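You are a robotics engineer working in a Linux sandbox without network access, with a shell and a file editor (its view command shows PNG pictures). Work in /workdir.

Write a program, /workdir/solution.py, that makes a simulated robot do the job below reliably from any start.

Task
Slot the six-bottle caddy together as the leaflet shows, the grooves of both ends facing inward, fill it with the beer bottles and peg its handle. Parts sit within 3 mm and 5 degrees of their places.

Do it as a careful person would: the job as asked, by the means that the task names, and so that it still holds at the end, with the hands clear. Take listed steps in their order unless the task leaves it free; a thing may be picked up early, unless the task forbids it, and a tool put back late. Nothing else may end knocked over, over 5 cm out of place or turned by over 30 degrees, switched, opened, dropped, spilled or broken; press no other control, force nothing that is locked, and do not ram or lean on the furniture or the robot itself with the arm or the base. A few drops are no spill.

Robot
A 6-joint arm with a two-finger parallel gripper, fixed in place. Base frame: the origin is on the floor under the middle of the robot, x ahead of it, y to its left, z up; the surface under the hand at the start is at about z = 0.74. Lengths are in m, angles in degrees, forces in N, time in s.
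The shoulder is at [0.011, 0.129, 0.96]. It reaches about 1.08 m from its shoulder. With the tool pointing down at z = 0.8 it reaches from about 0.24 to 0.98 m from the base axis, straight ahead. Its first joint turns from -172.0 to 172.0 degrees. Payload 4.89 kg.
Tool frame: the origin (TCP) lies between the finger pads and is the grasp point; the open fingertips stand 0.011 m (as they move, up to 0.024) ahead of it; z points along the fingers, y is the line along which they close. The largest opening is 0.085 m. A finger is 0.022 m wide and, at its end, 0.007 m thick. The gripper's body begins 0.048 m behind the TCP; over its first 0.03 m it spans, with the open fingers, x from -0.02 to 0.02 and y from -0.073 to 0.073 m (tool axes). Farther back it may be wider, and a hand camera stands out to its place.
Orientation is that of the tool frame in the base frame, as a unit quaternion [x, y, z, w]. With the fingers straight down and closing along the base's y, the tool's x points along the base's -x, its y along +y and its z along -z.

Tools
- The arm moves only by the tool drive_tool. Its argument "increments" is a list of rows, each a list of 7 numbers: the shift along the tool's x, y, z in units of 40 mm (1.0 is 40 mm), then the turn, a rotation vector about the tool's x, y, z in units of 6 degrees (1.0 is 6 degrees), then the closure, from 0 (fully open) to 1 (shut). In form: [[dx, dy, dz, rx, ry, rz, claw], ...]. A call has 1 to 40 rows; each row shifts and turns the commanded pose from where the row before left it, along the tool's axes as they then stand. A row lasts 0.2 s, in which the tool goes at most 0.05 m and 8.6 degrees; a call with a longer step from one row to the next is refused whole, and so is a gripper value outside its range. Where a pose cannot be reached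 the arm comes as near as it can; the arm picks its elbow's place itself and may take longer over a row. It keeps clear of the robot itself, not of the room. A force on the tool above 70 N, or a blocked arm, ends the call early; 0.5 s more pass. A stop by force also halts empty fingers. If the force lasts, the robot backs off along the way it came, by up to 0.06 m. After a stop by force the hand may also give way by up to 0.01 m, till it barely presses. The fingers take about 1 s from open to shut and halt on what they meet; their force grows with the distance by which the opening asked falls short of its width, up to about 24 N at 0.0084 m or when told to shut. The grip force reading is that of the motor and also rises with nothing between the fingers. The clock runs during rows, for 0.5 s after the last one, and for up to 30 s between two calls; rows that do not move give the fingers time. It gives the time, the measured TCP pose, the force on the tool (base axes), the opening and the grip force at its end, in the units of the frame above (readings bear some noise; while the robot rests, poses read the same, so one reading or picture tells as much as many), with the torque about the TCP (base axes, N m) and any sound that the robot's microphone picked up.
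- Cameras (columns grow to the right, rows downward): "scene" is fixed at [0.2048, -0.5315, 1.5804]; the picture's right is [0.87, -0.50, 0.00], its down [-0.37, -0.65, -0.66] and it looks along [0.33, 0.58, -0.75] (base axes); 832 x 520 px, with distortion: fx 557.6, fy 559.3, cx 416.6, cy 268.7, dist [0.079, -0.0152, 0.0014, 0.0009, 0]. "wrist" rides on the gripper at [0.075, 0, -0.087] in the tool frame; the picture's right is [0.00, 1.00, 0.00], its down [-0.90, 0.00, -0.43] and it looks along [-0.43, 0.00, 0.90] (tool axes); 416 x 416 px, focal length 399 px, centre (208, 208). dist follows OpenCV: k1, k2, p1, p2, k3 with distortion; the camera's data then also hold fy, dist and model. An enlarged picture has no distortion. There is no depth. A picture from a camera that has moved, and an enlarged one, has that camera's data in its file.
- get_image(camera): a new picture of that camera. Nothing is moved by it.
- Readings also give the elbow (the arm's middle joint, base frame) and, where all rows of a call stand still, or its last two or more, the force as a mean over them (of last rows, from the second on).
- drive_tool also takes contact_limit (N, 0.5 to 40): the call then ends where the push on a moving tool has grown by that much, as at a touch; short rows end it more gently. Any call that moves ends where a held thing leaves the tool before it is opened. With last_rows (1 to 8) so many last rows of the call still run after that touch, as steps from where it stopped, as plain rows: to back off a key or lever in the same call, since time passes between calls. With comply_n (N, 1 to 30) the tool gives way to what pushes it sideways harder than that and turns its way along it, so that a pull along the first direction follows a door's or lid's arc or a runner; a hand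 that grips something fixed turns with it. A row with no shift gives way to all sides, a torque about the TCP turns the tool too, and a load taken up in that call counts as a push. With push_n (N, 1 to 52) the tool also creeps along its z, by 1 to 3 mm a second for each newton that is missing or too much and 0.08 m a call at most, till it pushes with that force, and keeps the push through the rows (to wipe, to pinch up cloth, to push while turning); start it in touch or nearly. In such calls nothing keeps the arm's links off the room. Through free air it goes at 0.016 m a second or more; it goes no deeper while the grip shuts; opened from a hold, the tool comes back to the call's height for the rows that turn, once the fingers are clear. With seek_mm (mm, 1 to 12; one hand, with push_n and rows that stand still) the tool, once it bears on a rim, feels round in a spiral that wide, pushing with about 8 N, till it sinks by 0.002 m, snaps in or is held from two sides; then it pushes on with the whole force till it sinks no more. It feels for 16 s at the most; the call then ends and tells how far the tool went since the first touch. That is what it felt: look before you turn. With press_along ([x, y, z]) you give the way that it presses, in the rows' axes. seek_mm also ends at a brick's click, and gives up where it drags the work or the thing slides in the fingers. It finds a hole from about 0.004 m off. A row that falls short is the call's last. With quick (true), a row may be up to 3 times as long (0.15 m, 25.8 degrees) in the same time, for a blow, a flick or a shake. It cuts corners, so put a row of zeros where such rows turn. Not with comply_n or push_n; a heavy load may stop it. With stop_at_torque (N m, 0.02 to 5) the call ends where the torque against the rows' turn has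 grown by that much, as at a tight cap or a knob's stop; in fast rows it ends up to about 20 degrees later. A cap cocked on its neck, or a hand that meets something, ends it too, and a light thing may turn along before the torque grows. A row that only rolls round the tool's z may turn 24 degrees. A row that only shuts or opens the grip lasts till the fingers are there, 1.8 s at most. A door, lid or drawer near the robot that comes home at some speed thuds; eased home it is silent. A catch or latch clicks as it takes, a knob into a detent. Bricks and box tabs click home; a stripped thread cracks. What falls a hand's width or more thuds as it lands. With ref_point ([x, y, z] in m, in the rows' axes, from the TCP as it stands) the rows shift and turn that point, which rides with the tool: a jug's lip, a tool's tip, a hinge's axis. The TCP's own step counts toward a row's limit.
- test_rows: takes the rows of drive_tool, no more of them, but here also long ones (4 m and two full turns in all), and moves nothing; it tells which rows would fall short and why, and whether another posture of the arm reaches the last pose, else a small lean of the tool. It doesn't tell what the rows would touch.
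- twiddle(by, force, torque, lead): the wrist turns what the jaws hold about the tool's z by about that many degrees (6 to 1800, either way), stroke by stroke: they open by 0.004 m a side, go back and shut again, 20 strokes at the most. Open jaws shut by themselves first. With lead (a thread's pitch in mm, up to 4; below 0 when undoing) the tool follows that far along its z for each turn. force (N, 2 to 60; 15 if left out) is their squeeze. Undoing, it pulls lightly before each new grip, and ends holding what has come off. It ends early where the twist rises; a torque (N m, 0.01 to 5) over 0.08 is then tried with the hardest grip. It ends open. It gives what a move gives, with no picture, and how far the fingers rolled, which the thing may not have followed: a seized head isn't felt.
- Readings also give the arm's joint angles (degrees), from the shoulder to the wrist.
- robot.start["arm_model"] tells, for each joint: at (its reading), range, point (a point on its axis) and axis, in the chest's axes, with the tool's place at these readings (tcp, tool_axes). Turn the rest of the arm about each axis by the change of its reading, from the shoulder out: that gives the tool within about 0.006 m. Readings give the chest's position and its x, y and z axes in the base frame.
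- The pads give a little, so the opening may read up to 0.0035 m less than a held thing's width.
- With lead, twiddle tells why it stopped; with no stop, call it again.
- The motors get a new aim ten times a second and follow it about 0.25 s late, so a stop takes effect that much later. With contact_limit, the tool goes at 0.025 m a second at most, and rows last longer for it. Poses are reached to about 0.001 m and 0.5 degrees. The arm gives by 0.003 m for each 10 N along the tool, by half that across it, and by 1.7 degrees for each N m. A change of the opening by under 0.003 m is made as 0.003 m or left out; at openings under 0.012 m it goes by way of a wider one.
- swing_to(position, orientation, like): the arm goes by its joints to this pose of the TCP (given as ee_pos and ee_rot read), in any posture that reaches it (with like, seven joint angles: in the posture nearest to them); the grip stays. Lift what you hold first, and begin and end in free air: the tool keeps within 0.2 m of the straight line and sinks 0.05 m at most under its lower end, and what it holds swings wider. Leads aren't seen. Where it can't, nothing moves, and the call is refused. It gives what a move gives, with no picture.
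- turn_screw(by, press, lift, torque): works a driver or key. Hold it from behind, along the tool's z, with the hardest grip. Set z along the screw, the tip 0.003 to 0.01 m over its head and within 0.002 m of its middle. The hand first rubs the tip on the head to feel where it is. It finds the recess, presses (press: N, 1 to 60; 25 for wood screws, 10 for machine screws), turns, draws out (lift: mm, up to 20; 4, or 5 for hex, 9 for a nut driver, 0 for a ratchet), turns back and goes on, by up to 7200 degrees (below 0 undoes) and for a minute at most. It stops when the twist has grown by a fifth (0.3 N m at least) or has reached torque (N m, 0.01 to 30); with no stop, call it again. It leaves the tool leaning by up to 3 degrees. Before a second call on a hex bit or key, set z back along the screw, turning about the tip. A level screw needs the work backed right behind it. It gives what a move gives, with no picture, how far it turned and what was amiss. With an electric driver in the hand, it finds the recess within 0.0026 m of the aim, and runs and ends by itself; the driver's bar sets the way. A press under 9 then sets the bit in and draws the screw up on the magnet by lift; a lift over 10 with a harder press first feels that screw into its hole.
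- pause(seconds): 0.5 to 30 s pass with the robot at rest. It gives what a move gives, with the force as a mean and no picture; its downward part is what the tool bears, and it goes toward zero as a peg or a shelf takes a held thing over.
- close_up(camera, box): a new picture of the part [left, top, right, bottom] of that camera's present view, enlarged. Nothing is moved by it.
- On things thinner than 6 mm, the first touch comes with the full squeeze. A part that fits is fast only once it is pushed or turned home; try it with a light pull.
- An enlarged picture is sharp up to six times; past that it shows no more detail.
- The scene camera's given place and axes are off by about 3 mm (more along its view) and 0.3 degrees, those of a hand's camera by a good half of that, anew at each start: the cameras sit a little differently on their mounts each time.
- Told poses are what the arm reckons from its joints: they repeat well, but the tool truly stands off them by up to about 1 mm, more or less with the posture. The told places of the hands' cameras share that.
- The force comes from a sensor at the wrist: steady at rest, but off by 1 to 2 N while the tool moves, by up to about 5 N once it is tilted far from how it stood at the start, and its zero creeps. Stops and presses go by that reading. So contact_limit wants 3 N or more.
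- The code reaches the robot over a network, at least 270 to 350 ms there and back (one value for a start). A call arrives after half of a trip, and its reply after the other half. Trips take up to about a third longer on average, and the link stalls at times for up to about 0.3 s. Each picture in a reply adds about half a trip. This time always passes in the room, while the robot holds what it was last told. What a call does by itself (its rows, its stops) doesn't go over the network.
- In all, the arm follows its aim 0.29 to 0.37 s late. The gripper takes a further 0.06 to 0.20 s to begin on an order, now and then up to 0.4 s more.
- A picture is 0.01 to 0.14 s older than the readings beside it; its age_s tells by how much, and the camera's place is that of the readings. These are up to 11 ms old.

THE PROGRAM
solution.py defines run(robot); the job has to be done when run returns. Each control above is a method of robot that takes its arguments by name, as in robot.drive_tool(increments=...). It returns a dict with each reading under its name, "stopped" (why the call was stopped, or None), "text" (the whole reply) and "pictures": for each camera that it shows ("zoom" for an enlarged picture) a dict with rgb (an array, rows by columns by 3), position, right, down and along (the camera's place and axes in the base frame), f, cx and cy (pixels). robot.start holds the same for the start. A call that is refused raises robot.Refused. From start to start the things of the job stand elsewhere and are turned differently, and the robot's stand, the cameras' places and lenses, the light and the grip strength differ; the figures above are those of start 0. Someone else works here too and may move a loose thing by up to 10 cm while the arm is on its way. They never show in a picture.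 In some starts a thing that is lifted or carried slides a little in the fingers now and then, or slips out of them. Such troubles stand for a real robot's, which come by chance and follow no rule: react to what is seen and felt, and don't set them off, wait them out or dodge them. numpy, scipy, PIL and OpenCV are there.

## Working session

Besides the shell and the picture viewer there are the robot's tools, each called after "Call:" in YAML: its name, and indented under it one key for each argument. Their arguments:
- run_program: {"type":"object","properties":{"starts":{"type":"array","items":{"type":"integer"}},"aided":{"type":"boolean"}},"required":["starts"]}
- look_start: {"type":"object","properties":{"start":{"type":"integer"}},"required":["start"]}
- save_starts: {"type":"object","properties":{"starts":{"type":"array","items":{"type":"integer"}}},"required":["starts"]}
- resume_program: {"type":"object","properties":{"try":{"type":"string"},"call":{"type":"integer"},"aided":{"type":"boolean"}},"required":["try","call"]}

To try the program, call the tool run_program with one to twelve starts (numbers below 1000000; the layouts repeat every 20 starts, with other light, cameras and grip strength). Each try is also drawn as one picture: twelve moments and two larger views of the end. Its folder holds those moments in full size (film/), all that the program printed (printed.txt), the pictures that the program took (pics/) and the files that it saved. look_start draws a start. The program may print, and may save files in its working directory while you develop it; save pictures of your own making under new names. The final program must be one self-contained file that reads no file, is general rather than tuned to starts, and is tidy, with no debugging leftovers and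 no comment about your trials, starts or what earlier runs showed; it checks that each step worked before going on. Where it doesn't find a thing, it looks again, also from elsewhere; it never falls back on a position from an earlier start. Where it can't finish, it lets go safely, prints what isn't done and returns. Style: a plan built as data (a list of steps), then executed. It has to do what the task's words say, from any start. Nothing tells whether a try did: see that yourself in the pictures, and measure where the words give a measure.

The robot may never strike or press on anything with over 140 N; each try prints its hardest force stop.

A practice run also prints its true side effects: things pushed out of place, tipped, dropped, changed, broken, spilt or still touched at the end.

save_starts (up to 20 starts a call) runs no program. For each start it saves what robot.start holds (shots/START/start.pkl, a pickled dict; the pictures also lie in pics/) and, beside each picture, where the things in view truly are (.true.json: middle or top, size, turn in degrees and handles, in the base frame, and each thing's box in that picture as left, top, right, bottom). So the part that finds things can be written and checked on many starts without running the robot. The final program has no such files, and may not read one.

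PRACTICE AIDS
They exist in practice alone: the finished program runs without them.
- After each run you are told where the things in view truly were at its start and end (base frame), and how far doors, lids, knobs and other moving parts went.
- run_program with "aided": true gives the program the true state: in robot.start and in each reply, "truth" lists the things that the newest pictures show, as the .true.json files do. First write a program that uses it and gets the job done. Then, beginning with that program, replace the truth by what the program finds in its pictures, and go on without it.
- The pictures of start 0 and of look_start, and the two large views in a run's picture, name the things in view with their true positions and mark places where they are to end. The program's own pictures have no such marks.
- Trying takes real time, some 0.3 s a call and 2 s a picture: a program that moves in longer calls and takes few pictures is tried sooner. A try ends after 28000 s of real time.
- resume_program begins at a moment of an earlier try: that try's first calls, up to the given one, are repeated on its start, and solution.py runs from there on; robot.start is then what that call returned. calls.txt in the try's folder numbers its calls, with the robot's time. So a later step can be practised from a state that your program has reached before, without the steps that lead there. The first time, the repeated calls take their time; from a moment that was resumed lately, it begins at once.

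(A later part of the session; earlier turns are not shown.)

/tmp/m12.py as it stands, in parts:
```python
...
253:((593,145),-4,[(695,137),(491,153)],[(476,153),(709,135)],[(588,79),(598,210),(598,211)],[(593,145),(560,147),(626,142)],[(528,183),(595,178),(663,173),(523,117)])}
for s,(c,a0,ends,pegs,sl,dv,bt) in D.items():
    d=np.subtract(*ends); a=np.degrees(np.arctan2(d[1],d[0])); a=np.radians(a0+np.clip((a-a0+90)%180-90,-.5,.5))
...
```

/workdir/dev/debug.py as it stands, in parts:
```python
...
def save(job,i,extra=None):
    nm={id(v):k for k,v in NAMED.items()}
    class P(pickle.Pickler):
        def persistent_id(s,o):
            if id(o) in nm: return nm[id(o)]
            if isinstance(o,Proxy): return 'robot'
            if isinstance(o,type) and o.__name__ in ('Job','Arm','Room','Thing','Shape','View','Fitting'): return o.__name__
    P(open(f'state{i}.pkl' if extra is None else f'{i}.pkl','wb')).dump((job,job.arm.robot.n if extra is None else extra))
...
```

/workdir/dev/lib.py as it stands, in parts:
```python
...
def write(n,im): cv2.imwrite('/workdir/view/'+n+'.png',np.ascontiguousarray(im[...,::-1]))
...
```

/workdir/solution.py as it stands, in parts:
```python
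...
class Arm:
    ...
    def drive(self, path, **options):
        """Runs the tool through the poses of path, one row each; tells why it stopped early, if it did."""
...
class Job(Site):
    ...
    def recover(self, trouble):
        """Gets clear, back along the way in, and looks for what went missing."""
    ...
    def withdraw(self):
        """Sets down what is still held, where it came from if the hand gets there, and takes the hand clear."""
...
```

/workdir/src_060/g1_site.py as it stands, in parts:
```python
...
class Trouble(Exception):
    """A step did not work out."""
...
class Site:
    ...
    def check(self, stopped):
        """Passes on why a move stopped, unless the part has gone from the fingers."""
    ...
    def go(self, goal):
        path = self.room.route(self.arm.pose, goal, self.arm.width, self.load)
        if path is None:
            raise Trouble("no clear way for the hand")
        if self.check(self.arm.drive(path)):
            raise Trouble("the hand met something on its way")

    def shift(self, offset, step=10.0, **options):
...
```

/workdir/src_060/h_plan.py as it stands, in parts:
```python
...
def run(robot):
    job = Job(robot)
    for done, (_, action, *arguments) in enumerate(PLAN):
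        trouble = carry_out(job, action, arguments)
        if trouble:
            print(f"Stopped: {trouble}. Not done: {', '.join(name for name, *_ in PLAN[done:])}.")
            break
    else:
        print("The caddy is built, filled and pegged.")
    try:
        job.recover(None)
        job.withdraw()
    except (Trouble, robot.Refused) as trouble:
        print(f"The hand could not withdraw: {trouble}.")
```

View /workdir/view/257.png

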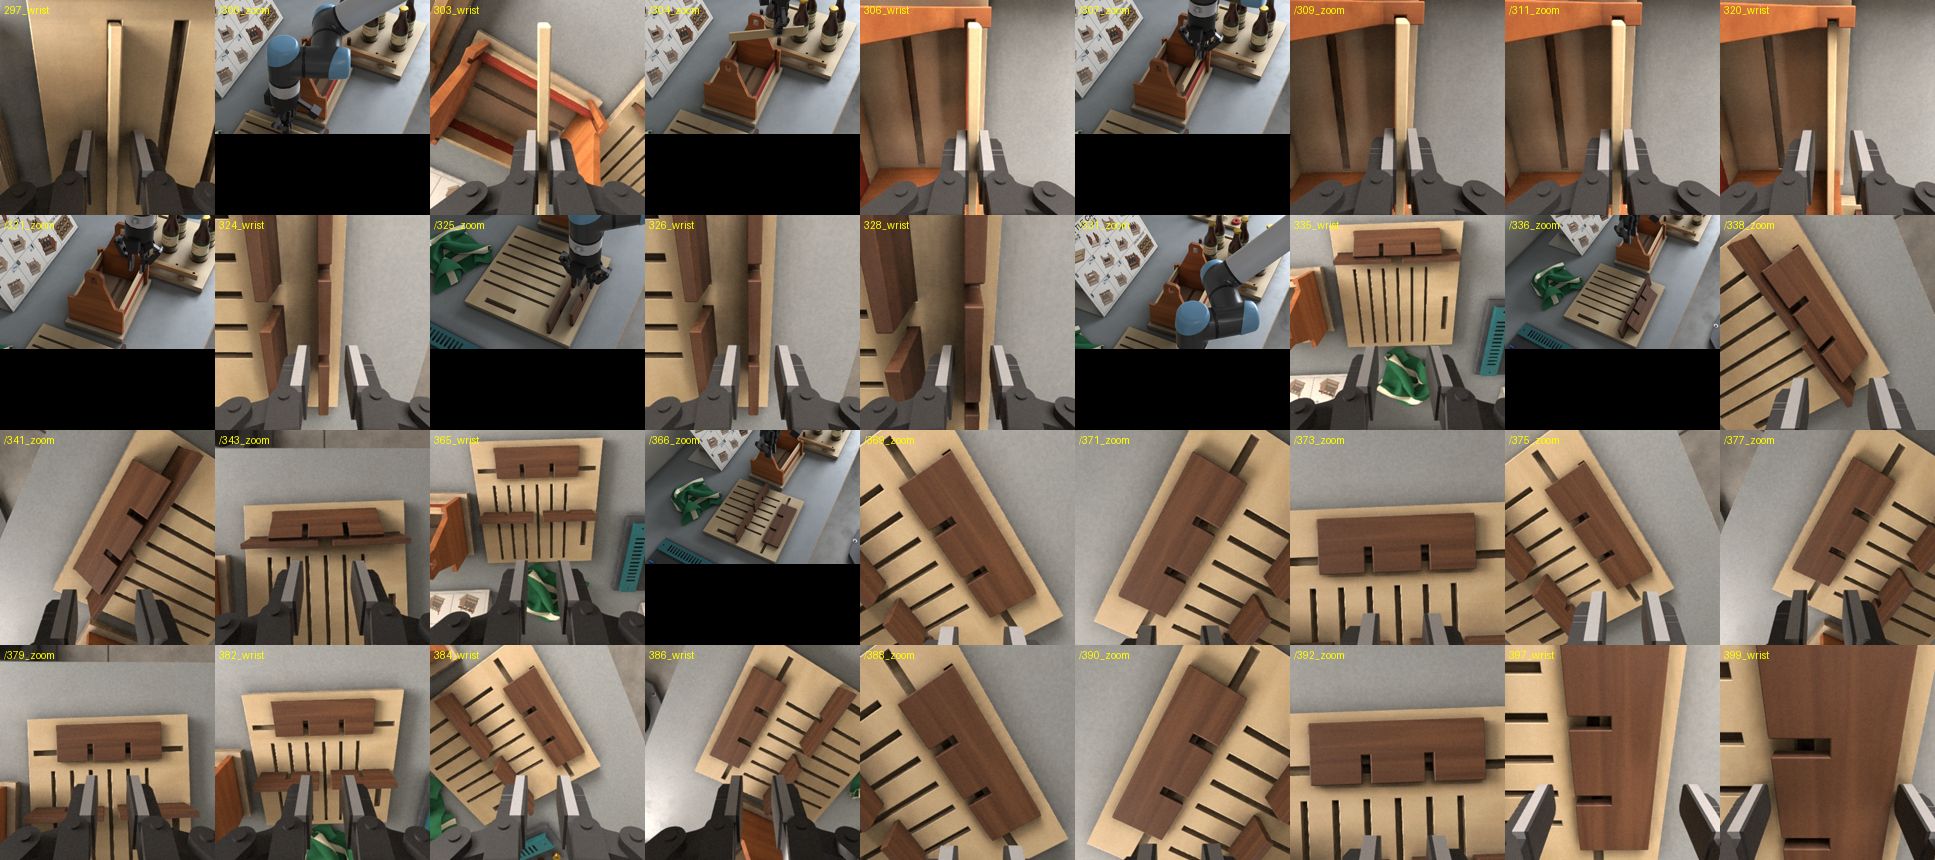

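```bash
cd /workdir; python3 - <<'E'
def sub(p,a,b):
    s=open(p).read(); assert s.count(a)==1,(p,a); open(p,'w').write(s.replace(a,b))
sub('src/g1_site.py','''        if self.check(self.arm.drive(path)):
            raise Trouble("the hand met something on its way")''','''        if self.check(self.arm.drive(path)):
            self.check(self.arm.drive([self.arm.pose] * 8))  # fingers that have lost a wide part need time to shut
            raise Trouble("the hand met something on its way")''')
sub('src/h_plan.py','''    try:
        job.recover(None)
        job.withdraw()
    except (Trouble, robot.Refused) as trouble:
        print(f"The hand could not withdraw: {trouble}.")''','''    for _ in range(3):
        try:
            job.recover(None)
            job.withdraw()
            return
        except (Trouble, robot.Refused) as trouble:
            print(f"The hand could not withdraw: {trouble}.")''')
E
dev/final.sh && python3 /tmp/unused.py; diff final_060.py solution.py; cp solution.py final_061.py; cp -r src src_061
```

```text
never read: ['_']
[]
1098a1099
>             self.check(self.arm.drive([self.arm.pose] * 8))  # fingers that have lost a wide part need time to shut
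1976,1980c1977,1983
<     try:
<         job.recover(None)
<         job.withdraw()
<     except (Trouble, robot.Refused) as trouble:
<         print(f"The hand could not withdraw: {trouble}.")
---
>     for _ in range(3):
>         try:
>             job.recover(None)
>             job.withdraw()
>             return
>         except (Trouble, robot.Refused) as trouble:
>             print(f"The hand could not withdraw: {trouble}.")
```

Call:
run_program:
  starts: [257,262,263,264,265,266,267,268,269,270,271,277]
  aided: false

```text
start 257: the program ran to its end; ended at 1564 s after 760 calls; force stops 0; side effects: none; picture: runs/061_start257/film.png
truly, at the start (base frame, m): caddy floor middle [0.644, 0.192, 0.749], turned -86.0 degrees; caddy end middle [0.666, 0.614, 0.854], turned -88.0 degrees; handle peg middle [0.74, -0.15, 0.762], turned 88.0 degrees; caddy end middle [0.632, -0.236, 0.854], turned 90.0 degrees; handle peg middle [0.622, -0.032, 0.766], turned 90.0 degrees; maple slat middle [0.651, 0.529, 0.765], turned 2.0 degrees; maple slat middle [0.654, 0.427, 0.765], turned 2.0 degrees; red slat middle [0.65, 0.563, 0.765], turned 2.0 degrees; red slat middle [0.653, 0.461, 0.765], turned 2.0 degrees; maple slat middle [0.655, 0.393, 0.765], turned 2.0 degrees; maple slat middle [0.652, 0.495, 0.765], turned 2.0 degrees; long divider middle [0.473, 0.489, 0.784], turned -88.0 degrees; short divider middle [0.515, 0.564, 0.781], turned -88.0 degrees; short divider middle [0.52, 0.418, 0.781], turned -88.0 degrees; small beer bottle middle [0.472, -0.092, 0.837], turned -150.0 degrees; small beer bottle middle [0.572, -0.092, 0.837], turned -125.0 degrees
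truly, at the end (base frame, m): caddy floor middle [0.644, 0.192, 0.749], turned -86.0 degrees; caddy end middle [0.636, 0.294, 0.852], turned -86.0 degrees; handle peg middle [0.652, 0.075, 0.952], turned 130.0 degrees; caddy end middle [0.651, 0.09, 0.852], turned 94.0 degrees; handle peg middle [0.635, 0.308, 0.952], turned 109.0 degrees; maple slat middle [0.709, 0.196, 0.828], turned 94.0 degrees; red slat middle [0.578, 0.187, 0.8], turned 94.0 degrees; maple slat middle [0.578, 0.187, 0.828], turned 94.0 degrees; maple slat middle [0.578, 0.188, 0.772], turned 94.0 degrees; short divider middle [0.646, 0.158, 0.788], turned -176.0 degrees; short divider middle [0.641, 0.226, 0.788], turned -176.0 degrees; small beer bottle middle [0.615, 0.123, 0.841], turned -176.0 degrees; small beer bottle middle [0.61, 0.19, 0.841], turned -91.0 degrees; small beer bottle middle [0.606, 0.258, 0.841], turned -3.0 degrees; small beer bottle middle [0.682, 0.128, 0.841], turned -130.0 degrees; small beer bottle middle [0.677, 0.195, 0.841], turned -16.0 degrees
Trying again: the peg is not where it was.
The caddy is built, filled and pegged.

start 262: the program ran to its end; ended at 1454 s after 722 calls; force stops 0; side effects: none; picture: runs/061_start262/film.png
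truly, at the start (base frame, m): caddy floor middle [0.706, 0.08, 0.749], turned -87.0 degrees; caddy end middle [0.688, 0.504, 0.854], turned -96.0 degrees; handle peg middle [0.551, -0.148, 0.766], turned 92.0 degrees; caddy end middle [0.668, -0.348, 0.854], turned 92.0 degrees; handle peg middle [0.651, -0.145, 0.766], turned 92.0 degrees; maple slat middle [0.661, 0.423, 0.765], turned -6.0 degrees; maple slat middle [0.65, 0.322, 0.765], turned -6.0 degrees; red slat middle [0.665, 0.457, 0.765], turned -6.0 degrees; red slat middle [0.653, 0.355, 0.765], turned -6.0 degrees; maple slat middle [0.646, 0.288, 0.765], turned -6.0 degrees; maple slat middle [0.657, 0.389, 0.765], turned -6.0 degrees; long divider middle [0.479, 0.409, 0.784], turned -96.0 degrees; short divider middle [0.531, 0.477, 0.781], turned -96.0 degrees; short divider middle [0.515, 0.332, 0.781], turned -96.0 degrees; small beer bottle middle [0.503, -0.21, 0.837], turned -148.0 degrees; small beer bottle middle [0.603, -0.206, 0.837], turned -123.0 degrees
truly, at the end (base frame, m): caddy floor middle [0.705, 0.081, 0.749], turned -87.0 degrees; caddy end middle [0.7, 0.183, 0.852], turned -87.0 degrees; handle peg middle [0.711, -0.035, 0.952], turned 139.0 degrees; caddy end middle [0.711, -0.021, 0.852], turned 93.0 degrees; handle peg middle [0.699, 0.198, 0.952], turned 108.0 degrees; maple slat middle [0.771, 0.084, 0.828], turned -87.0 degrees; red slat middle [0.64, 0.077, 0.8], turned -87.0 degrees; maple slat middle [0.639, 0.077, 0.828], turned -87.0 degrees; maple slat middle [0.64, 0.077, 0.772], turned -87.0 degrees; long divider middle [0.705, 0.081, 0.785], turned 93.0 degrees; short divider middle [0.707, 0.047, 0.788], turned -177.0 degrees; short divider middle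 [0.703, 0.114, 0.788], turned -177.0 degrees; small beer bottle middle [0.675, 0.012, 0.841], turned -177.0 degrees; small beer bottle middle [0.672, 0.078, 0.841], turned -92.0 degrees; small beer bottle middle [0.668, 0.146, 0.841], turned -7.0 degrees; small beer bottle middle [0.743, 0.015, 0.841], turned 48.0 degrees
The caddy is built, filled and pegged.

start 263: the program ran to its end; ended at 1490 s after 741 calls; force stops 0; side effects: none; picture: runs/061_start263/film.png
truly, at the start (base frame, m): caddy floor middle [0.653, 0.07, 0.749], turned -164.0 degrees; caddy end middle [0.704, 0.507, 0.854], turned -94.0 degrees; handle peg middle [0.572, -0.14, 0.766], turned 92.0 degrees; caddy end middle [0.688, -0.341, 0.854], turned 92.0 degrees; handle peg middle [0.672, -0.137, 0.766], turned 92.0 degrees; maple slat middle [0.68, 0.424, 0.765], turned -4.0 degrees; maple slat middle [0.673, 0.323, 0.765], turned -4.0 degrees; red slat middle [0.683, 0.458, 0.765], turned -4.0 degrees; red slat middle [0.675, 0.356, 0.765], turned -4.0 degrees; maple slat middle [0.671, 0.289, 0.765], turned -4.0 degrees; maple slat middle [0.678, 0.39, 0.765], turned -4.0 degrees; long divider middle [0.499, 0.403, 0.784], turned -94.0 degrees; short divider middle [0.549, 0.473, 0.781], turned -94.0 degrees; short divider middle [0.538, 0.327, 0.781], turned -94.0 degrees; small beer bottle middle [0.523, -0.201, 0.837], turned -148.0 degrees; small beer bottle middle [0.623, -0.198, 0.837], turned -123.0 degrees
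truly, at the end (base frame, m): caddy floor middle [0.654, 0.07, 0.749], turned -164.0 degrees; caddy end middle [0.752, 0.098, 0.852], turned -164.0 degrees; handle peg middle [0.542, 0.038, 0.952], turned 112.0 degrees; caddy end middle [0.556, 0.042, 0.852], turned 16.0 degrees; handle peg middle [0.766, 0.103, 0.952], turned 31.0 degrees; maple slat middle [0.672, 0.007, 0.772], turned 16.0 degrees; maple slat middle [0.672, 0.007, 0.828], turned 16.0 degrees; red slat middle [0.672, 0.007, 0.8], turned 16.0 degrees; red slat middle [0.636, 0.134, 0.8], turned 16.0 degrees; maple slat middle [0.636, 0.133, 0.828], turned 16.0 degrees; maple slat middle [0.636, 0.133, 0.772], turned 16.0 degrees; long divider middle [0.653, 0.07, 0.785], turned -164.0 degrees; short divider middle [0.622, 0.061, 0.788], turned 106.0 degrees; short divider middle [0.686, 0.079, 0.788], turned 106.0 degrees; small beer bottle middle [0.58, 0.084, 0.841], turned -101.0 degrees; small beer bottle middle [0.644, 0.102, 0.841], turned -111.0 degrees
Trying again: the maple slat slipped out of the fingers.
The caddy is built, filled and pegged.

start 264: the program ran to its end; ended at 1602 s after 761 calls; force stops 0; side effects: none; picture: runs/061_start264/film.png
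truly, at the start (base frame, m): caddy floor middle [0.748, 0.14, 0.749], turned -88.0 degrees; caddy end middle [0.773, 0.559, 0.854], turned -91.0 degrees; handle peg middle [0.61, -0.356, 0.746], turned 178.0 degrees; caddy end middle [0.776, -0.299, 0.854], turned 87.0 degrees; handle peg middle [0.776, -0.095, 0.766], turned 87.0 degrees; maple slat middle [0.754, 0.475, 0.765], turned -1.0 degrees; maple slat middle [0.753, 0.373, 0.765], turned -1.0 degrees; red slat middle [0.755, 0.509, 0.765], turned -1.0 degrees; red slat middle [0.753, 0.407, 0.765], turned -1.0 degrees; maple slat middle [0.752, 0.339, 0.765], turned -1.0 degrees; maple slat middle [0.754, 0.441, 0.765], turned -1.0 degrees; long divider middle [0.575, 0.444, 0.784], turned -91.0 degrees; short divider middle [0.62, 0.516, 0.781], turned -91.0 degrees; short divider middle [0.618, 0.37, 0.781], turned -91.0 degrees; small beer bottle middle [0.623, -0.147, 0.837], turned -153.0 degrees; small beer bottle middle [0.723, -0.152, 0.837], turned -128.0 degrees
truly, at the end (base frame, m): caddy floor middle [0.748, 0.139, 0.749], turned -87.0 degrees; caddy end middle [0.753, 0.036, 0.852], turned 93.0 degrees; handle peg middle [0.753, 0.022, 0.952], turned 81.0 degrees; caddy end middle [0.743, 0.242, 0.852], turned -87.0 degrees; handle peg middle [0.743, 0.256, 0.952], turned 107.0 degrees; maple slat middle [0.814, 0.141, 0.828], turned -87.0 degrees; red slat middle [0.814, 0.142, 0.8], turned -87.0 degrees; red slat middle [0.683, 0.135, 0.8], turned -87.0 degrees; maple slat middle [0.682, 0.135, 0.828], turned -87.0 degrees; maple slat middle [0.683, 0.136, 0.772], turned -87.0 degrees; long divider middle [0.748, 0.139, 0.785], turned 93.0 degrees; short divider middle [0.75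, 0.106, 0.788], turned -177.0 degrees; short divider middle [0.746, 0.173, 0.788], turned -177.0 degrees; small beer bottle middle [0.719, 0.07, 0.841], turned -177.0 degrees; small beer bottle middle [0.716, 0.138, 0.841], turned -92.0 degrees; small beer bottle middle [0.711, 0.205, 0.841], turned -7.0 degrees
Trying again: the peg is not where it was.
The caddy is built, filled and pegged.

start 265: the program ran to its end; ended at 1482 s after 768 calls; force stops 0; side effects: none; picture: runs/061_start265/film.png
truly, at the start (base frame, m): caddy floor middle [0.758, 0.101, 0.749], turned 2.0 degrees; caddy end middle [0.82, 0.503, 0.854], turned -95.0 degrees; handle peg middle [0.631, -0.149, 0.766], turned 96.0 degrees; caddy end middle [0.762, -0.34, 0.854], turned 96.0 degrees; handle peg middle [0.884, -0.269, 0.762], turned 107.0 degrees; maple slat middle [0.794, 0.421, 0.765], turned -5.0 degrees; maple slat middle [0.785, 0.319, 0.765], turned -5.0 degrees; red slat middle [0.797, 0.454, 0.765], turned -5.0 degrees; red slat middle [0.788, 0.353, 0.765], turned -5.0 degrees; maple slat middle [0.781, 0.285, 0.765], turned -5.0 degrees; maple slat middle [0.791, 0.387, 0.765], turned -5.0 degrees; long divider middle [0.613, 0.403, 0.784], turned -95.0 degrees; short divider middle [0.663, 0.472, 0.781], turned -95.0 degrees; short divider middle [0.65, 0.326, 0.781], turned -95.0 degrees; small beer bottle middle [0.588, -0.214, 0.837], turned -144.0 degrees; small beer bottle middle [0.687, -0.203, 0.837], turned -119.0 degrees
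truly, at the end (base frame, m): caddy floor middle [0.758, 0.101, 0.749], turned 2.0 degrees; caddy end middle [0.656, 0.098, 0.852], turned 2.0 degrees; handle peg middle [0.642, 0.097, 0.952], turned 123.0 degrees; caddy end middle [0.86, 0.105, 0.852], turned -178.0 degrees; handle peg middle [0.876, 0.105, 0.952], turned 26.0 degrees; maple slat middle [0.761, 0.036, 0.772], turned 2.0 degrees; maple slat middle [0.761, 0.035, 0.828], turned 2.0 degrees; red slat middle [0.761, 0.035, 0.8], turned 2.0 degrees; red slat middle [0.757, 0.167, 0.8], turned 2.0 degrees; maple slat middle [0.757, 0.167, 0.828], turned 2.0 degrees; maple slat middle [0.756, 0.167, 0.772], turned 2.0 degrees; long divider middle [0.758, 0.101, 0.785], turned -178.0 degrees; short divider middle [0.725, 0.1, 0.788], turned 92.0 degrees; short divider middle [0.791, 0.102, 0.788], turned 92.0 degrees; small beer bottle middle [0.69, 0.133, 0.841], turned -118.0 degrees; small beer bottle middle [0.756, 0.135, 0.841], turned -93.0 degrees
Trying again: the peg is not where it was.
The caddy is built, filled and pegged.

start 266: the program ran to its end; ended at 1894 s after 833 calls; force stops 0; side effects: none; picture: runs/061_start266/film.png
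truly, at the start (base frame, m): caddy floor middle [0.612, 0.13, 0.749], turned -93.0 degrees; caddy end middle [0.661, 0.552, 0.854], turned -94.0 degrees; handle peg middle [0.522, -0.082, 0.766], turned 90.0 degrees; caddy end middle [0.632, -0.286, 0.854], turned 90.0 degrees; handle peg middle [0.474, -0.314, 0.762], turned -68.0 degrees; maple slat middle [0.638, 0.47, 0.765], turned -4.0 degrees; maple slat middle [0.631, 0.368, 0.765], turned -4.0 degrees; red slat middle [0.64, 0.503, 0.765], turned -4.0 degrees; red slat middle [0.633, 0.402, 0.765], turned -4.0 degrees; maple slat middle [0.629, 0.334, 0.765], turned -4.0 degrees; maple slat middle [0.636, 0.436, 0.765], turned -4.0 degrees; long divider middle [0.457, 0.447, 0.784], turned -94.0 degrees; short divider middle [0.505, 0.517, 0.781], turned -94.0 degrees; short divider middle [0.496, 0.371, 0.781], turned -94.0 degrees; small beer bottle middle [0.472, -0.142, 0.837], turned -150.0 degrees; small beer bottle middle [0.572, -0.142, 0.837], turned -125.0 degrees
truly, at the end (base frame, m): caddy floor middle [0.612, 0.131, 0.749], turned -93.0 degrees; caddy end middle [0.617, 0.234, 0.852], turned -93.0 degrees; handle peg middle [0.606, 0.015, 0.952], turned 134.0 degrees; caddy end middle [0.607, 0.029, 0.852], turned 87.0 degrees; handle peg middle [0.617, 0.248, 0.952], turned -33.0 degrees; maple slat middle [0.678, 0.128, 0.828], turned 87.0 degrees; red slat middle [0.678, 0.128, 0.8], turned 87.0 degrees; red slat middle [0.547, 0.135, 0.8], turned 87.0 degrees; maple slat middle [0.546, 0.134, 0.828], turned 87.0 degrees; maple slat middle [0.547, 0.135, 0.772], turned -93.0 degrees; long divider middle [0.612, 0.132, 0.785], turned -93.0 degrees; short divider middle [0.614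, 0.165, 0.788], turned -2.0 degrees; short divider middle [0.61, 0.098, 0.788], turned 177.0 degrees; small beer bottle middle [0.575, 0.066, 0.841], turned 177.0 degrees; small beer bottle middle [0.578, 0.133, 0.841], turned -98.0 degrees; small beer bottle middle [0.581, 0.201, 0.841], turned -8.0 degrees
Trying again: the short divider slipped out of the fingers.
Trying again: no way to bring the short divider to its place.
Trying again: the peg is not where it was.
The caddy is built, filled and pegged.

start 267: the program ran to its end; ended at 1424 s after 731 calls; force stops 0; side effects: none; picture: runs/061_start267/film.png
truly, at the start (base frame, m): caddy floor middle [0.642, 0.181, 0.749], turned -99.0 degrees; caddy end middle [0.711, 0.601, 0.854], turned -95.0 degrees; handle peg middle [0.563, -0.045, 0.766], turned 90.0 degrees; caddy end middle [0.672, -0.249, 0.854], turned 90.0 degrees; handle peg middle [0.663, -0.045, 0.766], turned 90.0 degrees; maple slat middle [0.685, 0.519, 0.765], turned -5.0 degrees; maple slat middle [0.676, 0.418, 0.765], turned -5.0 degrees; red slat middle [0.688, 0.553, 0.765], turned -5.0 degrees; red slat middle [0.679, 0.451, 0.765], turned -5.0 degrees; maple slat middle [0.673, 0.384, 0.765], turned -5.0 degrees; maple slat middle [0.682, 0.485, 0.765], turned -5.0 degrees; long divider middle [0.504, 0.501, 0.784], turned -95.0 degrees; short divider middle [0.554, 0.57, 0.781], turned -95.0 degrees; short divider middle [0.541, 0.425, 0.781], turned -95.0 degrees; small beer bottle middle [0.513, -0.104, 0.837], turned -150.0 degrees; small beer bottle middle [0.613, -0.105, 0.837], turned -125.0 degrees
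truly, at the end (base frame, m): caddy floor middle [0.643, 0.182, 0.749], turned -99.0 degrees; caddy end middle [0.626, 0.081, 0.852], turned 81.0 degrees; handle peg middle [0.623, 0.066, 0.952], turned 126.0 degrees; caddy end middle [0.658, 0.283, 0.852], turned -99.0 degrees; handle peg middle [0.66, 0.297, 0.952], turned 95.0 degrees; maple slat middle [0.708, 0.171, 0.828], turned 81.0 degrees; red slat middle [0.577, 0.193, 0.8], turned 81.0 degrees; maple slat middle [0.578, 0.192, 0.828], turned 81.0 degrees; maple slat middle [0.578, 0.193, 0.772], turned -99.0 degrees; long divider middle [0.643, 0.182, 0.785], turned -99.0 degrees; short divider middle [0.638, 0.149, 0.788], turned 171.0 degrees; short divider middle [0.648, 0.216, 0.788], turned 171.0 degrees; small beer bottle middle [0.599, 0.122, 0.841], turned 171.0 degrees; small beer bottle middle [0.61, 0.188, 0.841], turned -103.0 degrees; small beer bottle middle [0.62, 0.253, 0.841], turned -19.0 degrees; small beer bottle middle [0.665, 0.111, 0.841], turned 6.0 degrees
The caddy is built, filled and pegged.

start 268: the program ran to its end; ended at 1494 s after 730 calls; force stops 0; side effects: none; picture: runs/061_start268/film.png
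truly, at the start (base frame, m): caddy floor middle [0.705, 0.06, 0.749], turned -169.0 degrees; caddy end middle [0.742, 0.513, 0.854], turned -88.0 degrees; handle peg middle [0.637, -0.142, 0.766], turned 89.0 degrees; caddy end middle [0.745, -0.346, 0.854], turned 89.0 degrees; handle peg middle [0.737, -0.142, 0.766], turned 89.0 degrees; maple slat middle [0.727, 0.429, 0.765], turned 2.0 degrees; maple slat middle [0.731, 0.327, 0.765], turned 2.0 degrees; red slat middle [0.726, 0.463, 0.765], turned 2.0 degrees; red slat middle [0.73, 0.361, 0.765], turned 2.0 degrees; maple slat middle [0.732, 0.293, 0.765], turned 2.0 degrees; maple slat middle [0.728, 0.395, 0.765], turned 2.0 degrees; long divider middle [0.55, 0.388, 0.784], turned -88.0 degrees; short divider middle [0.591, 0.462, 0.781], turned -88.0 degrees; short divider middle [0.596, 0.316, 0.781], turned -88.0 degrees; small beer bottle middle [0.586, -0.201, 0.837], turned -151.0 degrees; small beer bottle middle [0.686, -0.202, 0.837], turned -126.0 degrees
truly, at the end (base frame, m): caddy floor middle [0.706, 0.06, 0.749], turned -169.0 degrees; caddy end middle [0.806, 0.079, 0.852], turned -169.0 degrees; handle peg middle [0.591, 0.039, 0.952], turned 106.0 degrees; caddy end middle [0.605, 0.041, 0.852], turned 11.0 degrees; handle peg middle [0.82, 0.081, 0.952], turned 26.0 degrees; maple slat middle [0.718, -0.005, 0.772], turned 11.0 degrees; maple slat middle [0.718, -0.005, 0.828], turned 11.0 degrees; red slat middle [0.718, -0.005, 0.8], turned 11.0 degrees; red slat middle [0.694, 0.125, 0.8], turned 11.0 degrees; maple slat middle [0.694, 0.125, 0.828], turned 11.0 degrees; maple slat middle [0.694, 0.125, 0.772], turned 11.0 degrees; long divider middle [0.706, 0.06, 0.785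], turned -169.0 degrees; short divider middle [0.673, 0.053, 0.788], turned -80.0 degrees; short divider middle [0.739, 0.066, 0.788], turned 101.0 degrees; small beer bottle middle [0.633, 0.08, 0.841], turned -109.0 degrees; small beer bottle middle [0.7, 0.092, 0.841], turned -84.0 degrees
The caddy is built, filled and pegged.

start 269: the program ran to its end; ended at 1427 s after 707 calls; force stops 0; side effects: none; picture: runs/061_start269/film.png
truly, at the start (base frame, m): caddy floor middle [0.738, 0.189, 0.749], turned -92.0 degrees; caddy end middle [0.782, 0.608, 0.854], turned -90.0 degrees; handle peg middle [0.639, -0.036, 0.766], turned 91.0 degrees; caddy end middle [0.753, -0.238, 0.854], turned 91.0 degrees; handle peg middle [0.739, -0.034, 0.766], turned 91.0 degrees; maple slat middle [0.764, 0.524, 0.765], turned 0.0 degrees; maple slat middle [0.764, 0.422, 0.765], turned 0.0 degrees; red slat middle [0.764, 0.558, 0.765], turned 0.0 degrees; red slat middle [0.764, 0.456, 0.765], turned 0.0 degrees; maple slat middle [0.764, 0.388, 0.765], turned 0.0 degrees; maple slat middle [0.764, 0.49, 0.765], turned 0.0 degrees; long divider middle [0.585, 0.49, 0.784], turned -90.0 degrees; short divider middle [0.629, 0.563, 0.781], turned -90.0 degrees; short divider middle [0.629, 0.417, 0.781], turned -90.0 degrees; small beer bottle middle [0.59, -0.097, 0.837], turned -149.0 degrees; small beer bottle middle [0.69, -0.095, 0.837], turned -124.0 degrees
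truly, at the end (base frame, m): caddy floor middle [0.74, 0.187, 0.749], turned -92.0 degrees; caddy end middle [0.736, 0.084, 0.852], turned 88.0 degrees; handle peg middle [0.735, 0.07, 0.952], turned 133.0 degrees; caddy end middle [0.744, 0.289, 0.852], turned -92.0 degrees; handle peg middle [0.744, 0.303, 0.952], turned 103.0 degrees; maple slat middle [0.806, 0.185, 0.828], turned 88.0 degrees; red slat middle [0.674, 0.19, 0.8], turned 88.0 degrees; maple slat middle [0.674, 0.19, 0.828], turned 88.0 degrees; maple slat middle [0.674, 0.189, 0.772], turned -92.0 degrees; short divider middle [0.739, 0.153, 0.788], turned -2.0 degrees; short divider middle [0.741, 0.221, 0.788], turned 178.0 degrees; small beer bottle middle [0.704, 0.121, 0.841], turned 177.0 degrees; small beer bottle middle [0.707, 0.189, 0.841], turned -97.0 degrees; small beer bottle middle [0.708, 0.255, 0.841], turned -12.0 degrees; small beer bottle middle [0.771, 0.118, 0.841], turned 13.0 degrees; small beer bottle middle [0.773, 0.186, 0.841], turned -22.0 degrees
The caddy is built, filled and pegged.

start 270: the program ran to its end; ended at 1516 s after 751 calls; force stops 0; side effects: none; picture: runs/061_start270/film.png
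truly, at the start (base frame, m): caddy floor middle [0.75, 0.135, 0.749], turned -97.0 degrees; caddy end middle [0.732, 0.558, 0.854], turned -90.0 degrees; handle peg middle [0.609, -0.091, 0.766], turned 89.0 degrees; caddy end middle [0.717, -0.296, 0.854], turned 89.0 degrees; handle peg middle [0.709, -0.092, 0.766], turned 89.0 degrees; maple slat middle [0.714, 0.474, 0.765], turned 0.0 degrees; maple slat middle [0.714, 0.372, 0.765], turned 0.0 degrees; red slat middle [0.714, 0.508, 0.765], turned 0.0 degrees; red slat middle [0.714, 0.406, 0.765], turned 0.0 degrees; maple slat middle [0.714, 0.338, 0.765], turned 0.0 degrees; maple slat middle [0.714, 0.44, 0.765], turned 0.0 degrees; long divider middle [0.535, 0.44, 0.784], turned -90.0 degrees; short divider middle [0.579, 0.513, 0.781], turned -90.0 degrees; short divider middle [0.579, 0.367, 0.781], turned -90.0 degrees; small beer bottle middle [0.558, -0.151, 0.837], turned -151.0 degrees; small beer bottle middle [0.658, -0.152, 0.837], turned -126.0 degrees
truly, at the end (base frame, m): caddy floor middle [0.751, 0.135, 0.749], turned -98.0 degrees; caddy end middle [0.737, 0.033, 0.852], turned 83.0 degrees; handle peg middle [0.735, 0.018, 0.952], turned 128.0 degrees; caddy end middle [0.764, 0.236, 0.852], turned -98.0 degrees; handle peg middle [0.765, 0.25, 0.952], turned 73.0 degrees; maple slat middle [0.816, 0.126, 0.828], turned 82.0 degrees; red slat middle [0.816, 0.126, 0.8], turned 83.0 degrees; red slat middle [0.685, 0.143, 0.8], turned 83.0 degrees; maple slat middle [0.685, 0.143, 0.828], turned 82.0 degrees; maple slat middle [0.685, 0.143, 0.772], turned 82.0 degrees; long divider middle [0.751, 0.134, 0.785], turned 83.0 degrees; short divider middle [0.746, 0.101, 0.788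], turned 173.0 degrees; short divider middle [0.755, 0.167, 0.788], turned 173.0 degrees; small beer bottle middle [0.709, 0.072, 0.841], turned 172.0 degrees; small beer bottle middle [0.717, 0.138, 0.841], turned -103.0 degrees; small beer bottle middle [0.726, 0.204, 0.841], turned -17.0 degrees
The caddy is built, filled and pegged.

start 271: the program ran to its end; ended at 1661 s after 822 calls; force stops 0; side effects: none; picture: runs/061_start271/film.png
truly, at the start (base frame, m): caddy floor middle [0.76, 0.034, 0.749], turned -95.0 degrees; caddy end middle [0.782, 0.458, 0.854], turned -90.0 degrees; handle peg middle [0.793, -0.413, 0.762], turned -49.0 degrees; caddy end middle [0.782, -0.386, 0.854], turned 90.0 degrees; handle peg middle [0.596, -0.447, 0.746], turned 8.0 degrees; maple slat middle [0.764, 0.374, 0.765], turned 0.0 degrees; maple slat middle [0.764, 0.272, 0.765], turned 0.0 degrees; red slat middle [0.764, 0.408, 0.765], turned 0.0 degrees; red slat middle [0.764, 0.306, 0.765], turned 0.0 degrees; maple slat middle [0.764, 0.238, 0.765], turned 0.0 degrees; maple slat middle [0.764, 0.34, 0.765], turned 0.0 degrees; long divider middle [0.585, 0.34, 0.784], turned -90.0 degrees; short divider middle [0.629, 0.413, 0.781], turned -90.0 degrees; short divider middle [0.629, 0.267, 0.781], turned -90.0 degrees; small beer bottle middle [0.622, -0.242, 0.837], turned -150.0 degrees; small beer bottle middle [0.722, -0.242, 0.837], turned -125.0 degrees
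truly, at the end (base frame, m): caddy floor middle [0.762, 0.03, 0.749], turned -95.0 degrees; caddy end middle [0.771, 0.132, 0.852], turned -95.0 degrees; handle peg middle [0.772, 0.146, 0.952], turned -15.0 degrees; caddy end middle [0.753, -0.072, 0.852], turned 85.0 degrees; handle peg middle [0.752, -0.087, 0.952], turned 96.0 degrees; maple slat middle [0.827, 0.024, 0.828], turned -95.0 degrees; red slat middle [0.696, 0.035, 0.8], turned -95.0 degrees; maple slat middle [0.696, 0.035, 0.828], turned -95.0 degrees; maple slat middle [0.697, 0.036, 0.772], turned -95.0 degrees; long divider middle [0.762, 0.03, 0.785], turned 85.0 degrees; short divider middle [0.759, -0.003, 0.788], turned 175.0 degrees; short divider middle [0.764, 0.064, 0.788], turned 175.0 degrees; small beer bottle middle [0.722, -0.034, 0.841], turned 175.0 degrees; small beer bottle middle [0.729, 0.034, 0.841], turned -99.0 degrees; small beer bottle middle [0.734, 0.1, 0.841], turned -15.0 degrees; small beer bottle middle [0.789, -0.04, 0.841], turned 10.0 degrees
Trying again: the peg is not where it was.
Trying again: the peg is not where it was.
The caddy is built, filled and pegged.

start 277: the program ran to its end; ended at 1549 s after 714 calls; force stops 0; side effects: none; picture: runs/061_start277/film.png
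truly, at the start (base frame, m): caddy floor middle [0.644, 0.192, 0.749], turned -86.0 degrees; caddy end middle [0.666, 0.614, 0.854], turned -88.0 degrees; handle peg middle [0.74, -0.15, 0.762], turned 88.0 degrees; caddy end middle [0.632, -0.236, 0.854], turned 90.0 degrees; handle peg middle [0.622, -0.032, 0.766], turned 90.0 degrees; maple slat middle [0.651, 0.53, 0.765], turned 2.0 degrees; maple slat middle [0.654, 0.428, 0.765], turned 2.0 degrees; red slat middle [0.649, 0.564, 0.765], turned 2.0 degrees; red slat middle [0.653, 0.462, 0.765], turned 2.0 degrees; maple slat middle [0.655, 0.394, 0.765], turned 2.0 degrees; maple slat middle [0.652, 0.496, 0.765], turned 2.0 degrees; long divider middle [0.473, 0.49, 0.784], turned -88.0 degrees; short divider middle [0.514, 0.564, 0.781], turned -88.0 degrees; short divider middle [0.519, 0.418, 0.781], turned -88.0 degrees; small beer bottle middle [0.472, -0.092, 0.837], turned -150.0 degrees; small beer bottle middle [0.572, -0.092, 0.837], turned -125.0 degrees
truly, at the end (base frame, m): caddy floor middle [0.646, 0.195, 0.749], turned -86.0 degrees; caddy end middle [0.638, 0.297, 0.852], turned -86.0 degrees; handle peg middle [0.654, 0.079, 0.952], turned 130.0 degrees; caddy end middle [0.653, 0.092, 0.852], turned 94.0 degrees; handle peg middle [0.636, 0.311, 0.952], turned 110.0 degrees; maple slat middle [0.712, 0.201, 0.828], turned 94.0 degrees; red slat middle [0.58, 0.19, 0.8], turned 94.0 degrees; maple slat middle [0.58, 0.191, 0.828], turned 94.0 degrees; maple slat middle [0.58, 0.19, 0.772], turned 94.0 degrees; short divider middle [0.649, 0.161, 0.788], turned -176.0 degrees; short divider middle [0.643, 0.228, 0.788], turned -176.0 degrees; small beer bottle middle [0.617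, 0.125, 0.841], turned -176.0 degrees; small beer bottle middle [0.612, 0.192, 0.841], turned -94.0 degrees; small beer bottle middle [0.607, 0.259, 0.841], turned -4.0 degrees; small beer bottle middle [0.684, 0.13, 0.841], turned 19.0 degrees; small beer bottle middle [0.679, 0.197, 0.841], turned -16.0 degrees
Trying again: the peg is not where it was.
The caddy is built, filled and pegged.
```

```bash
cd /workdir; python3 - <<'E'
src=open('/tmp/m12.py').read()
tail=src[src.index('for s,(c,a0'):]
import numpy as np
D={
257:((644,192),-86,[(636,294),(651,90)],[(652,75),(635,308)],[(709,196),(578,187),(578,188)],[(646,158),(641,226)],[(615,123),(610,190),(606,258),(682,128),(677,195)]),
262:((705,81),-87,[(700,183),(711,-21)],[(711,-35),(699,198)],[(771,84),(640,77),(639,77)],[(705,81),(707,47),(703,114)],[(675,12),(672,78),(668,146),(743,15)]),
263:((654,70),-164,[(752,98),(556,42)],[(542,38),(766,103)],[(672,7),(636,134),(636,133)],[(653,70),(622,61),(686,79)],[(580,84),(644,102)]),
264:((748,139),-87,[(753,36),(743,242)],[(753,22),(743,256)],[(814,141),(814,142),(683,135),(682,135),(683,136)],[(748,139),(750,106),(746,173)],[(719,70),(716,138),(711,205)]),
265:((758,101),2,[(656,98),(860,105)],[(642,97),(876,105)],[(761,36),(761,35),(757,167),(756,167)],[(758,101),(725,100),(791,102)],[(690,133),(756,135)]),
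266:((612,131),-93,[(617,234),(607,29)],[(606,15),(617,248)],[(678,128),(547,135),(546,134)],[(612,132),(614,165),(610,98)],[(575,66),(578,133),(581,201)]),
267:((643,182),-99,[(626,81),(658,283)],[(623,66),(660,297)],[(708,171),(577,193),(578,192),(578,193)],[(643,182),(638,149),(648,216)],[(599,122),(610,188),(620,253),(665,111)]),
268:((706,60),-169,[(806,79),(605,41)],[(591,39),(820,81)],[(718,-5),(694,125)],[(706,60),(673,53),(739,66)],[(633,80),(700,92)]),
269:((740,187),-92,[(736,84),(744,289)],[(735,70),(744,303)],[(806,185),(674,190),(674,189)],[(739,153),(741,221)],[(704,121),(707,189),(708,255),(771,118),(773,186)]),
270:((751,135),-98,[(737,33),(764,236)],[(735,18),(765,250)],[(816,126),(685,143)],[(751,134),(746,101),(755,167)],[(709,72),(717,138),(726,204)]),
271:((762,30),-95,[(771,132),(753,-72)],[(772,146),(752,-87)],[(827,24),(696,35),(697,36)],[(762,30),(759,-3),(764,64)],[(722,-34),(729,34),(734,100),(789,-40)]),
277:((646,195),-86,[(638,297),(653,92)],[(654,79),(636,311)],[(712,201),(580,190),(580,191)],[(649,161),(643,228)],[(617,125),(612,192),(607,259),(684,130),(679,197)])}
exec(tail)
from PIL import Image, ImageDraw
import glob
W=Image.new('RGB',(4*480,3*300))
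for i,s in enumerate(D):
    im=Image.open(sorted(glob.glob(f'runs/061_start{s}/film/*.png'))[-1]).convert('RGB').resize((480,300),Image.LANCZOS)
    ImageDraw.Draw(im).text((4,4),str(s),fill=(255,255,0)); W.paste(im,((i%4)*480,(i//4)*300))
W.save('view/final_ends.png')
E
cmp solution.py final_061.py && echo "solution == final_061"
```

```text
257 ends 0.5 pegs 0.8 slats 1.2 dividers 0.8 bottles 1.7
262 ends 0.5 pegs 0.6 slats 1.0 dividers 0.6 bottles 1.3
263 ends 0.4 pegs 1.0 slats 0.6 dividers 1.0 bottles 0.8
264 ends 0.8 pegs 0.8 slats 1.2 dividers 0.7 bottles 1.6
265 ends 0.6 pegs 1.4 slats 1.3 dividers 0.5 bottles 1.0
266 ends 0.8 pegs 0.8 slats 1.2 dividers 1.0 bottles 1.7
267 ends 1.0 pegs 1.9 slats 1.1 dividers 0.9 bottles 1.0
268 ends 0.5 pegs 1.0 slats 0.3 dividers 0.8 bottles 1.1
269 ends 0.8 pegs 0.8 slats 0.6 dividers 0.6 bottles 1.2
270 ends 0.8 pegs 1.5 slats 0.9 dividers 1.3 bottles 1.9
271 ends 0.1 pegs 0.8 slats 0.8 dividers 1.1 bottles 1.1
277 ends 1.1 pegs 1.5 slats 1.2 dividers 0.8 bottles 0.9
solution == final_061
```

View /workdir/view/final_ends.png

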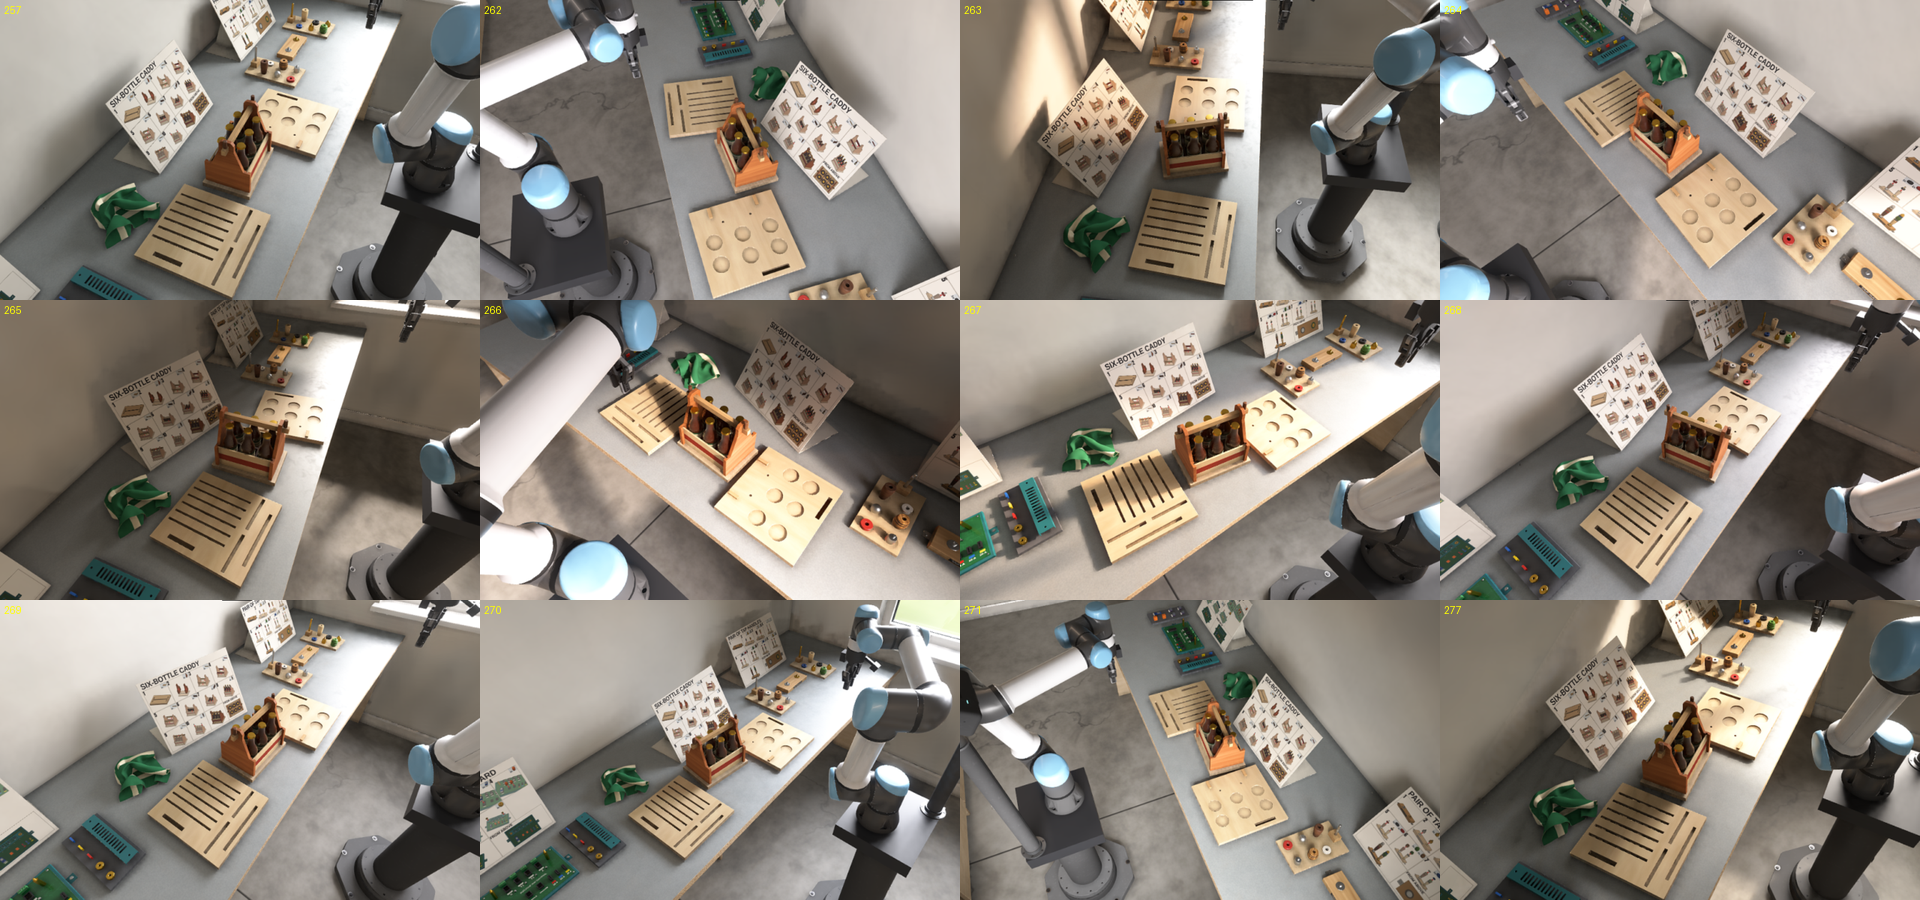

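```bash
cd /workdir; cat > solution.py <<'E'
def run(robot):
    s = robot.start
    print("at the stop:", s.get("stopped"), "| width", s["width"], "| pos", s["ee_pos"])
    r = robot.drive_tool(increments=[[0, 0, 0, 0, 0, 0, 1]] * 8)
    print("after 8 still rows: width", r["width"])
E
```

```text
(no output)
```

Call:
resume_program:
  try: "060_start257"
  call: 358

```text
start 257: the program ran to its end; ended at 867 s after 1 calls; force stops 0; side effects: none; picture: runs/062_start257/film.png
truly, at the start (base frame, m): caddy floor middle [0.644, 0.192, 0.749], turned -86.0 degrees; caddy end middle [0.666, 0.614, 0.854], turned -88.0 degrees; handle peg middle [0.74, -0.15, 0.762], turned 88.0 degrees; caddy end middle [0.632, -0.236, 0.854], turned 90.0 degrees; handle peg middle [0.622, -0.032, 0.766], turned 90.0 degrees; maple slat middle [0.651, 0.529, 0.765], turned 2.0 degrees; maple slat middle [0.654, 0.427, 0.765], turned 2.0 degrees; red slat middle [0.65, 0.563, 0.765], turned 2.0 degrees; red slat middle [0.653, 0.461, 0.765], turned 2.0 degrees; maple slat middle [0.655, 0.393, 0.765], turned 2.0 degrees; maple slat middle [0.652, 0.495, 0.765], turned 2.0 degrees; long divider middle [0.473, 0.489, 0.784], turned -88.0 degrees; short divider middle [0.515, 0.564, 0.781], turned -88.0 degrees; short divider middle [0.52, 0.418, 0.781], turned -88.0 degrees; small beer bottle middle [0.472, -0.092, 0.837], turned -150.0 degrees; small beer bottle middle [0.572, -0.092, 0.837], turned -125.0 degrees
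truly, at the end (base frame, m): caddy floor middle [0.658, 0.197, 0.749], turned -91.0 degrees; caddy end middle [0.66, 0.299, 0.852], turned -91.0 degrees; caddy end middle [0.656, 0.094, 0.852], turned 89.0 degrees; maple slat middle [0.724, 0.195, 0.828], turned 89.0 degrees; long divider middle [0.502, 0.491, 0.764], turned -88.0 degrees; short divider middle [0.616, 0.568, 0.79], turned -88.0 degrees; short divider middle [0.622, 0.421, 0.79], turned -89.0 degrees; small beer bottle middle [0.472, -0.092, 0.837], turned -150.0 degrees; small beer bottle middle [0.572, -0.092, 0.837], turned -125.0 degrees; small beer bottle middle [0.672, -0.092, 0.837], turned -100.0 degrees; small beer bottle middle [0.472, -0.168, 0.837], turned -75.0 degrees; small beer bottle middle [0.572, -0.168, 0.837], turned -50.0 degrees; small beer bottle middle [0.672, -0.168, 0.837], turned -25.0 degrees; oak handle bar middle [0.572, 0.011, 0.778], turned 0.0 degrees; caddy slat rack middle [0.61, 0.494, 0.75], turned -88.0 degrees; vented hood middle [0.752, 0.761, 0.767], turned 0.0 degrees
at the stop: stopped in row 6: the held thing left the tool; the commanded pose is now the measured one | width 0.0335 | pos [0.5009, 0.4907, 0.9163]
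after 8 still rows: width 0.0
```

```bash
cd /workdir; cp final_061.py solution.py; cmp solution.py runs/061_start277/solution.py && echo "restored: identical to the tested program"; python3 -m py_compile solution.py; grep -n -E "^(import|from) " solution.py; grep -c -E "open\(|pickle|truth" solution.py
```

```text
restored: identical to the tested program
5:from copy import copy
6:from dataclasses import dataclass
7:from functools import lru_cache
8:from itertools import islice, product
10:import cv2
11:import numpy as np
12:from numpy.linalg import inv as inverse
13:from scipy.spatial import ConvexHull
14:from scipy.spatial.transform import Rotation
0
```

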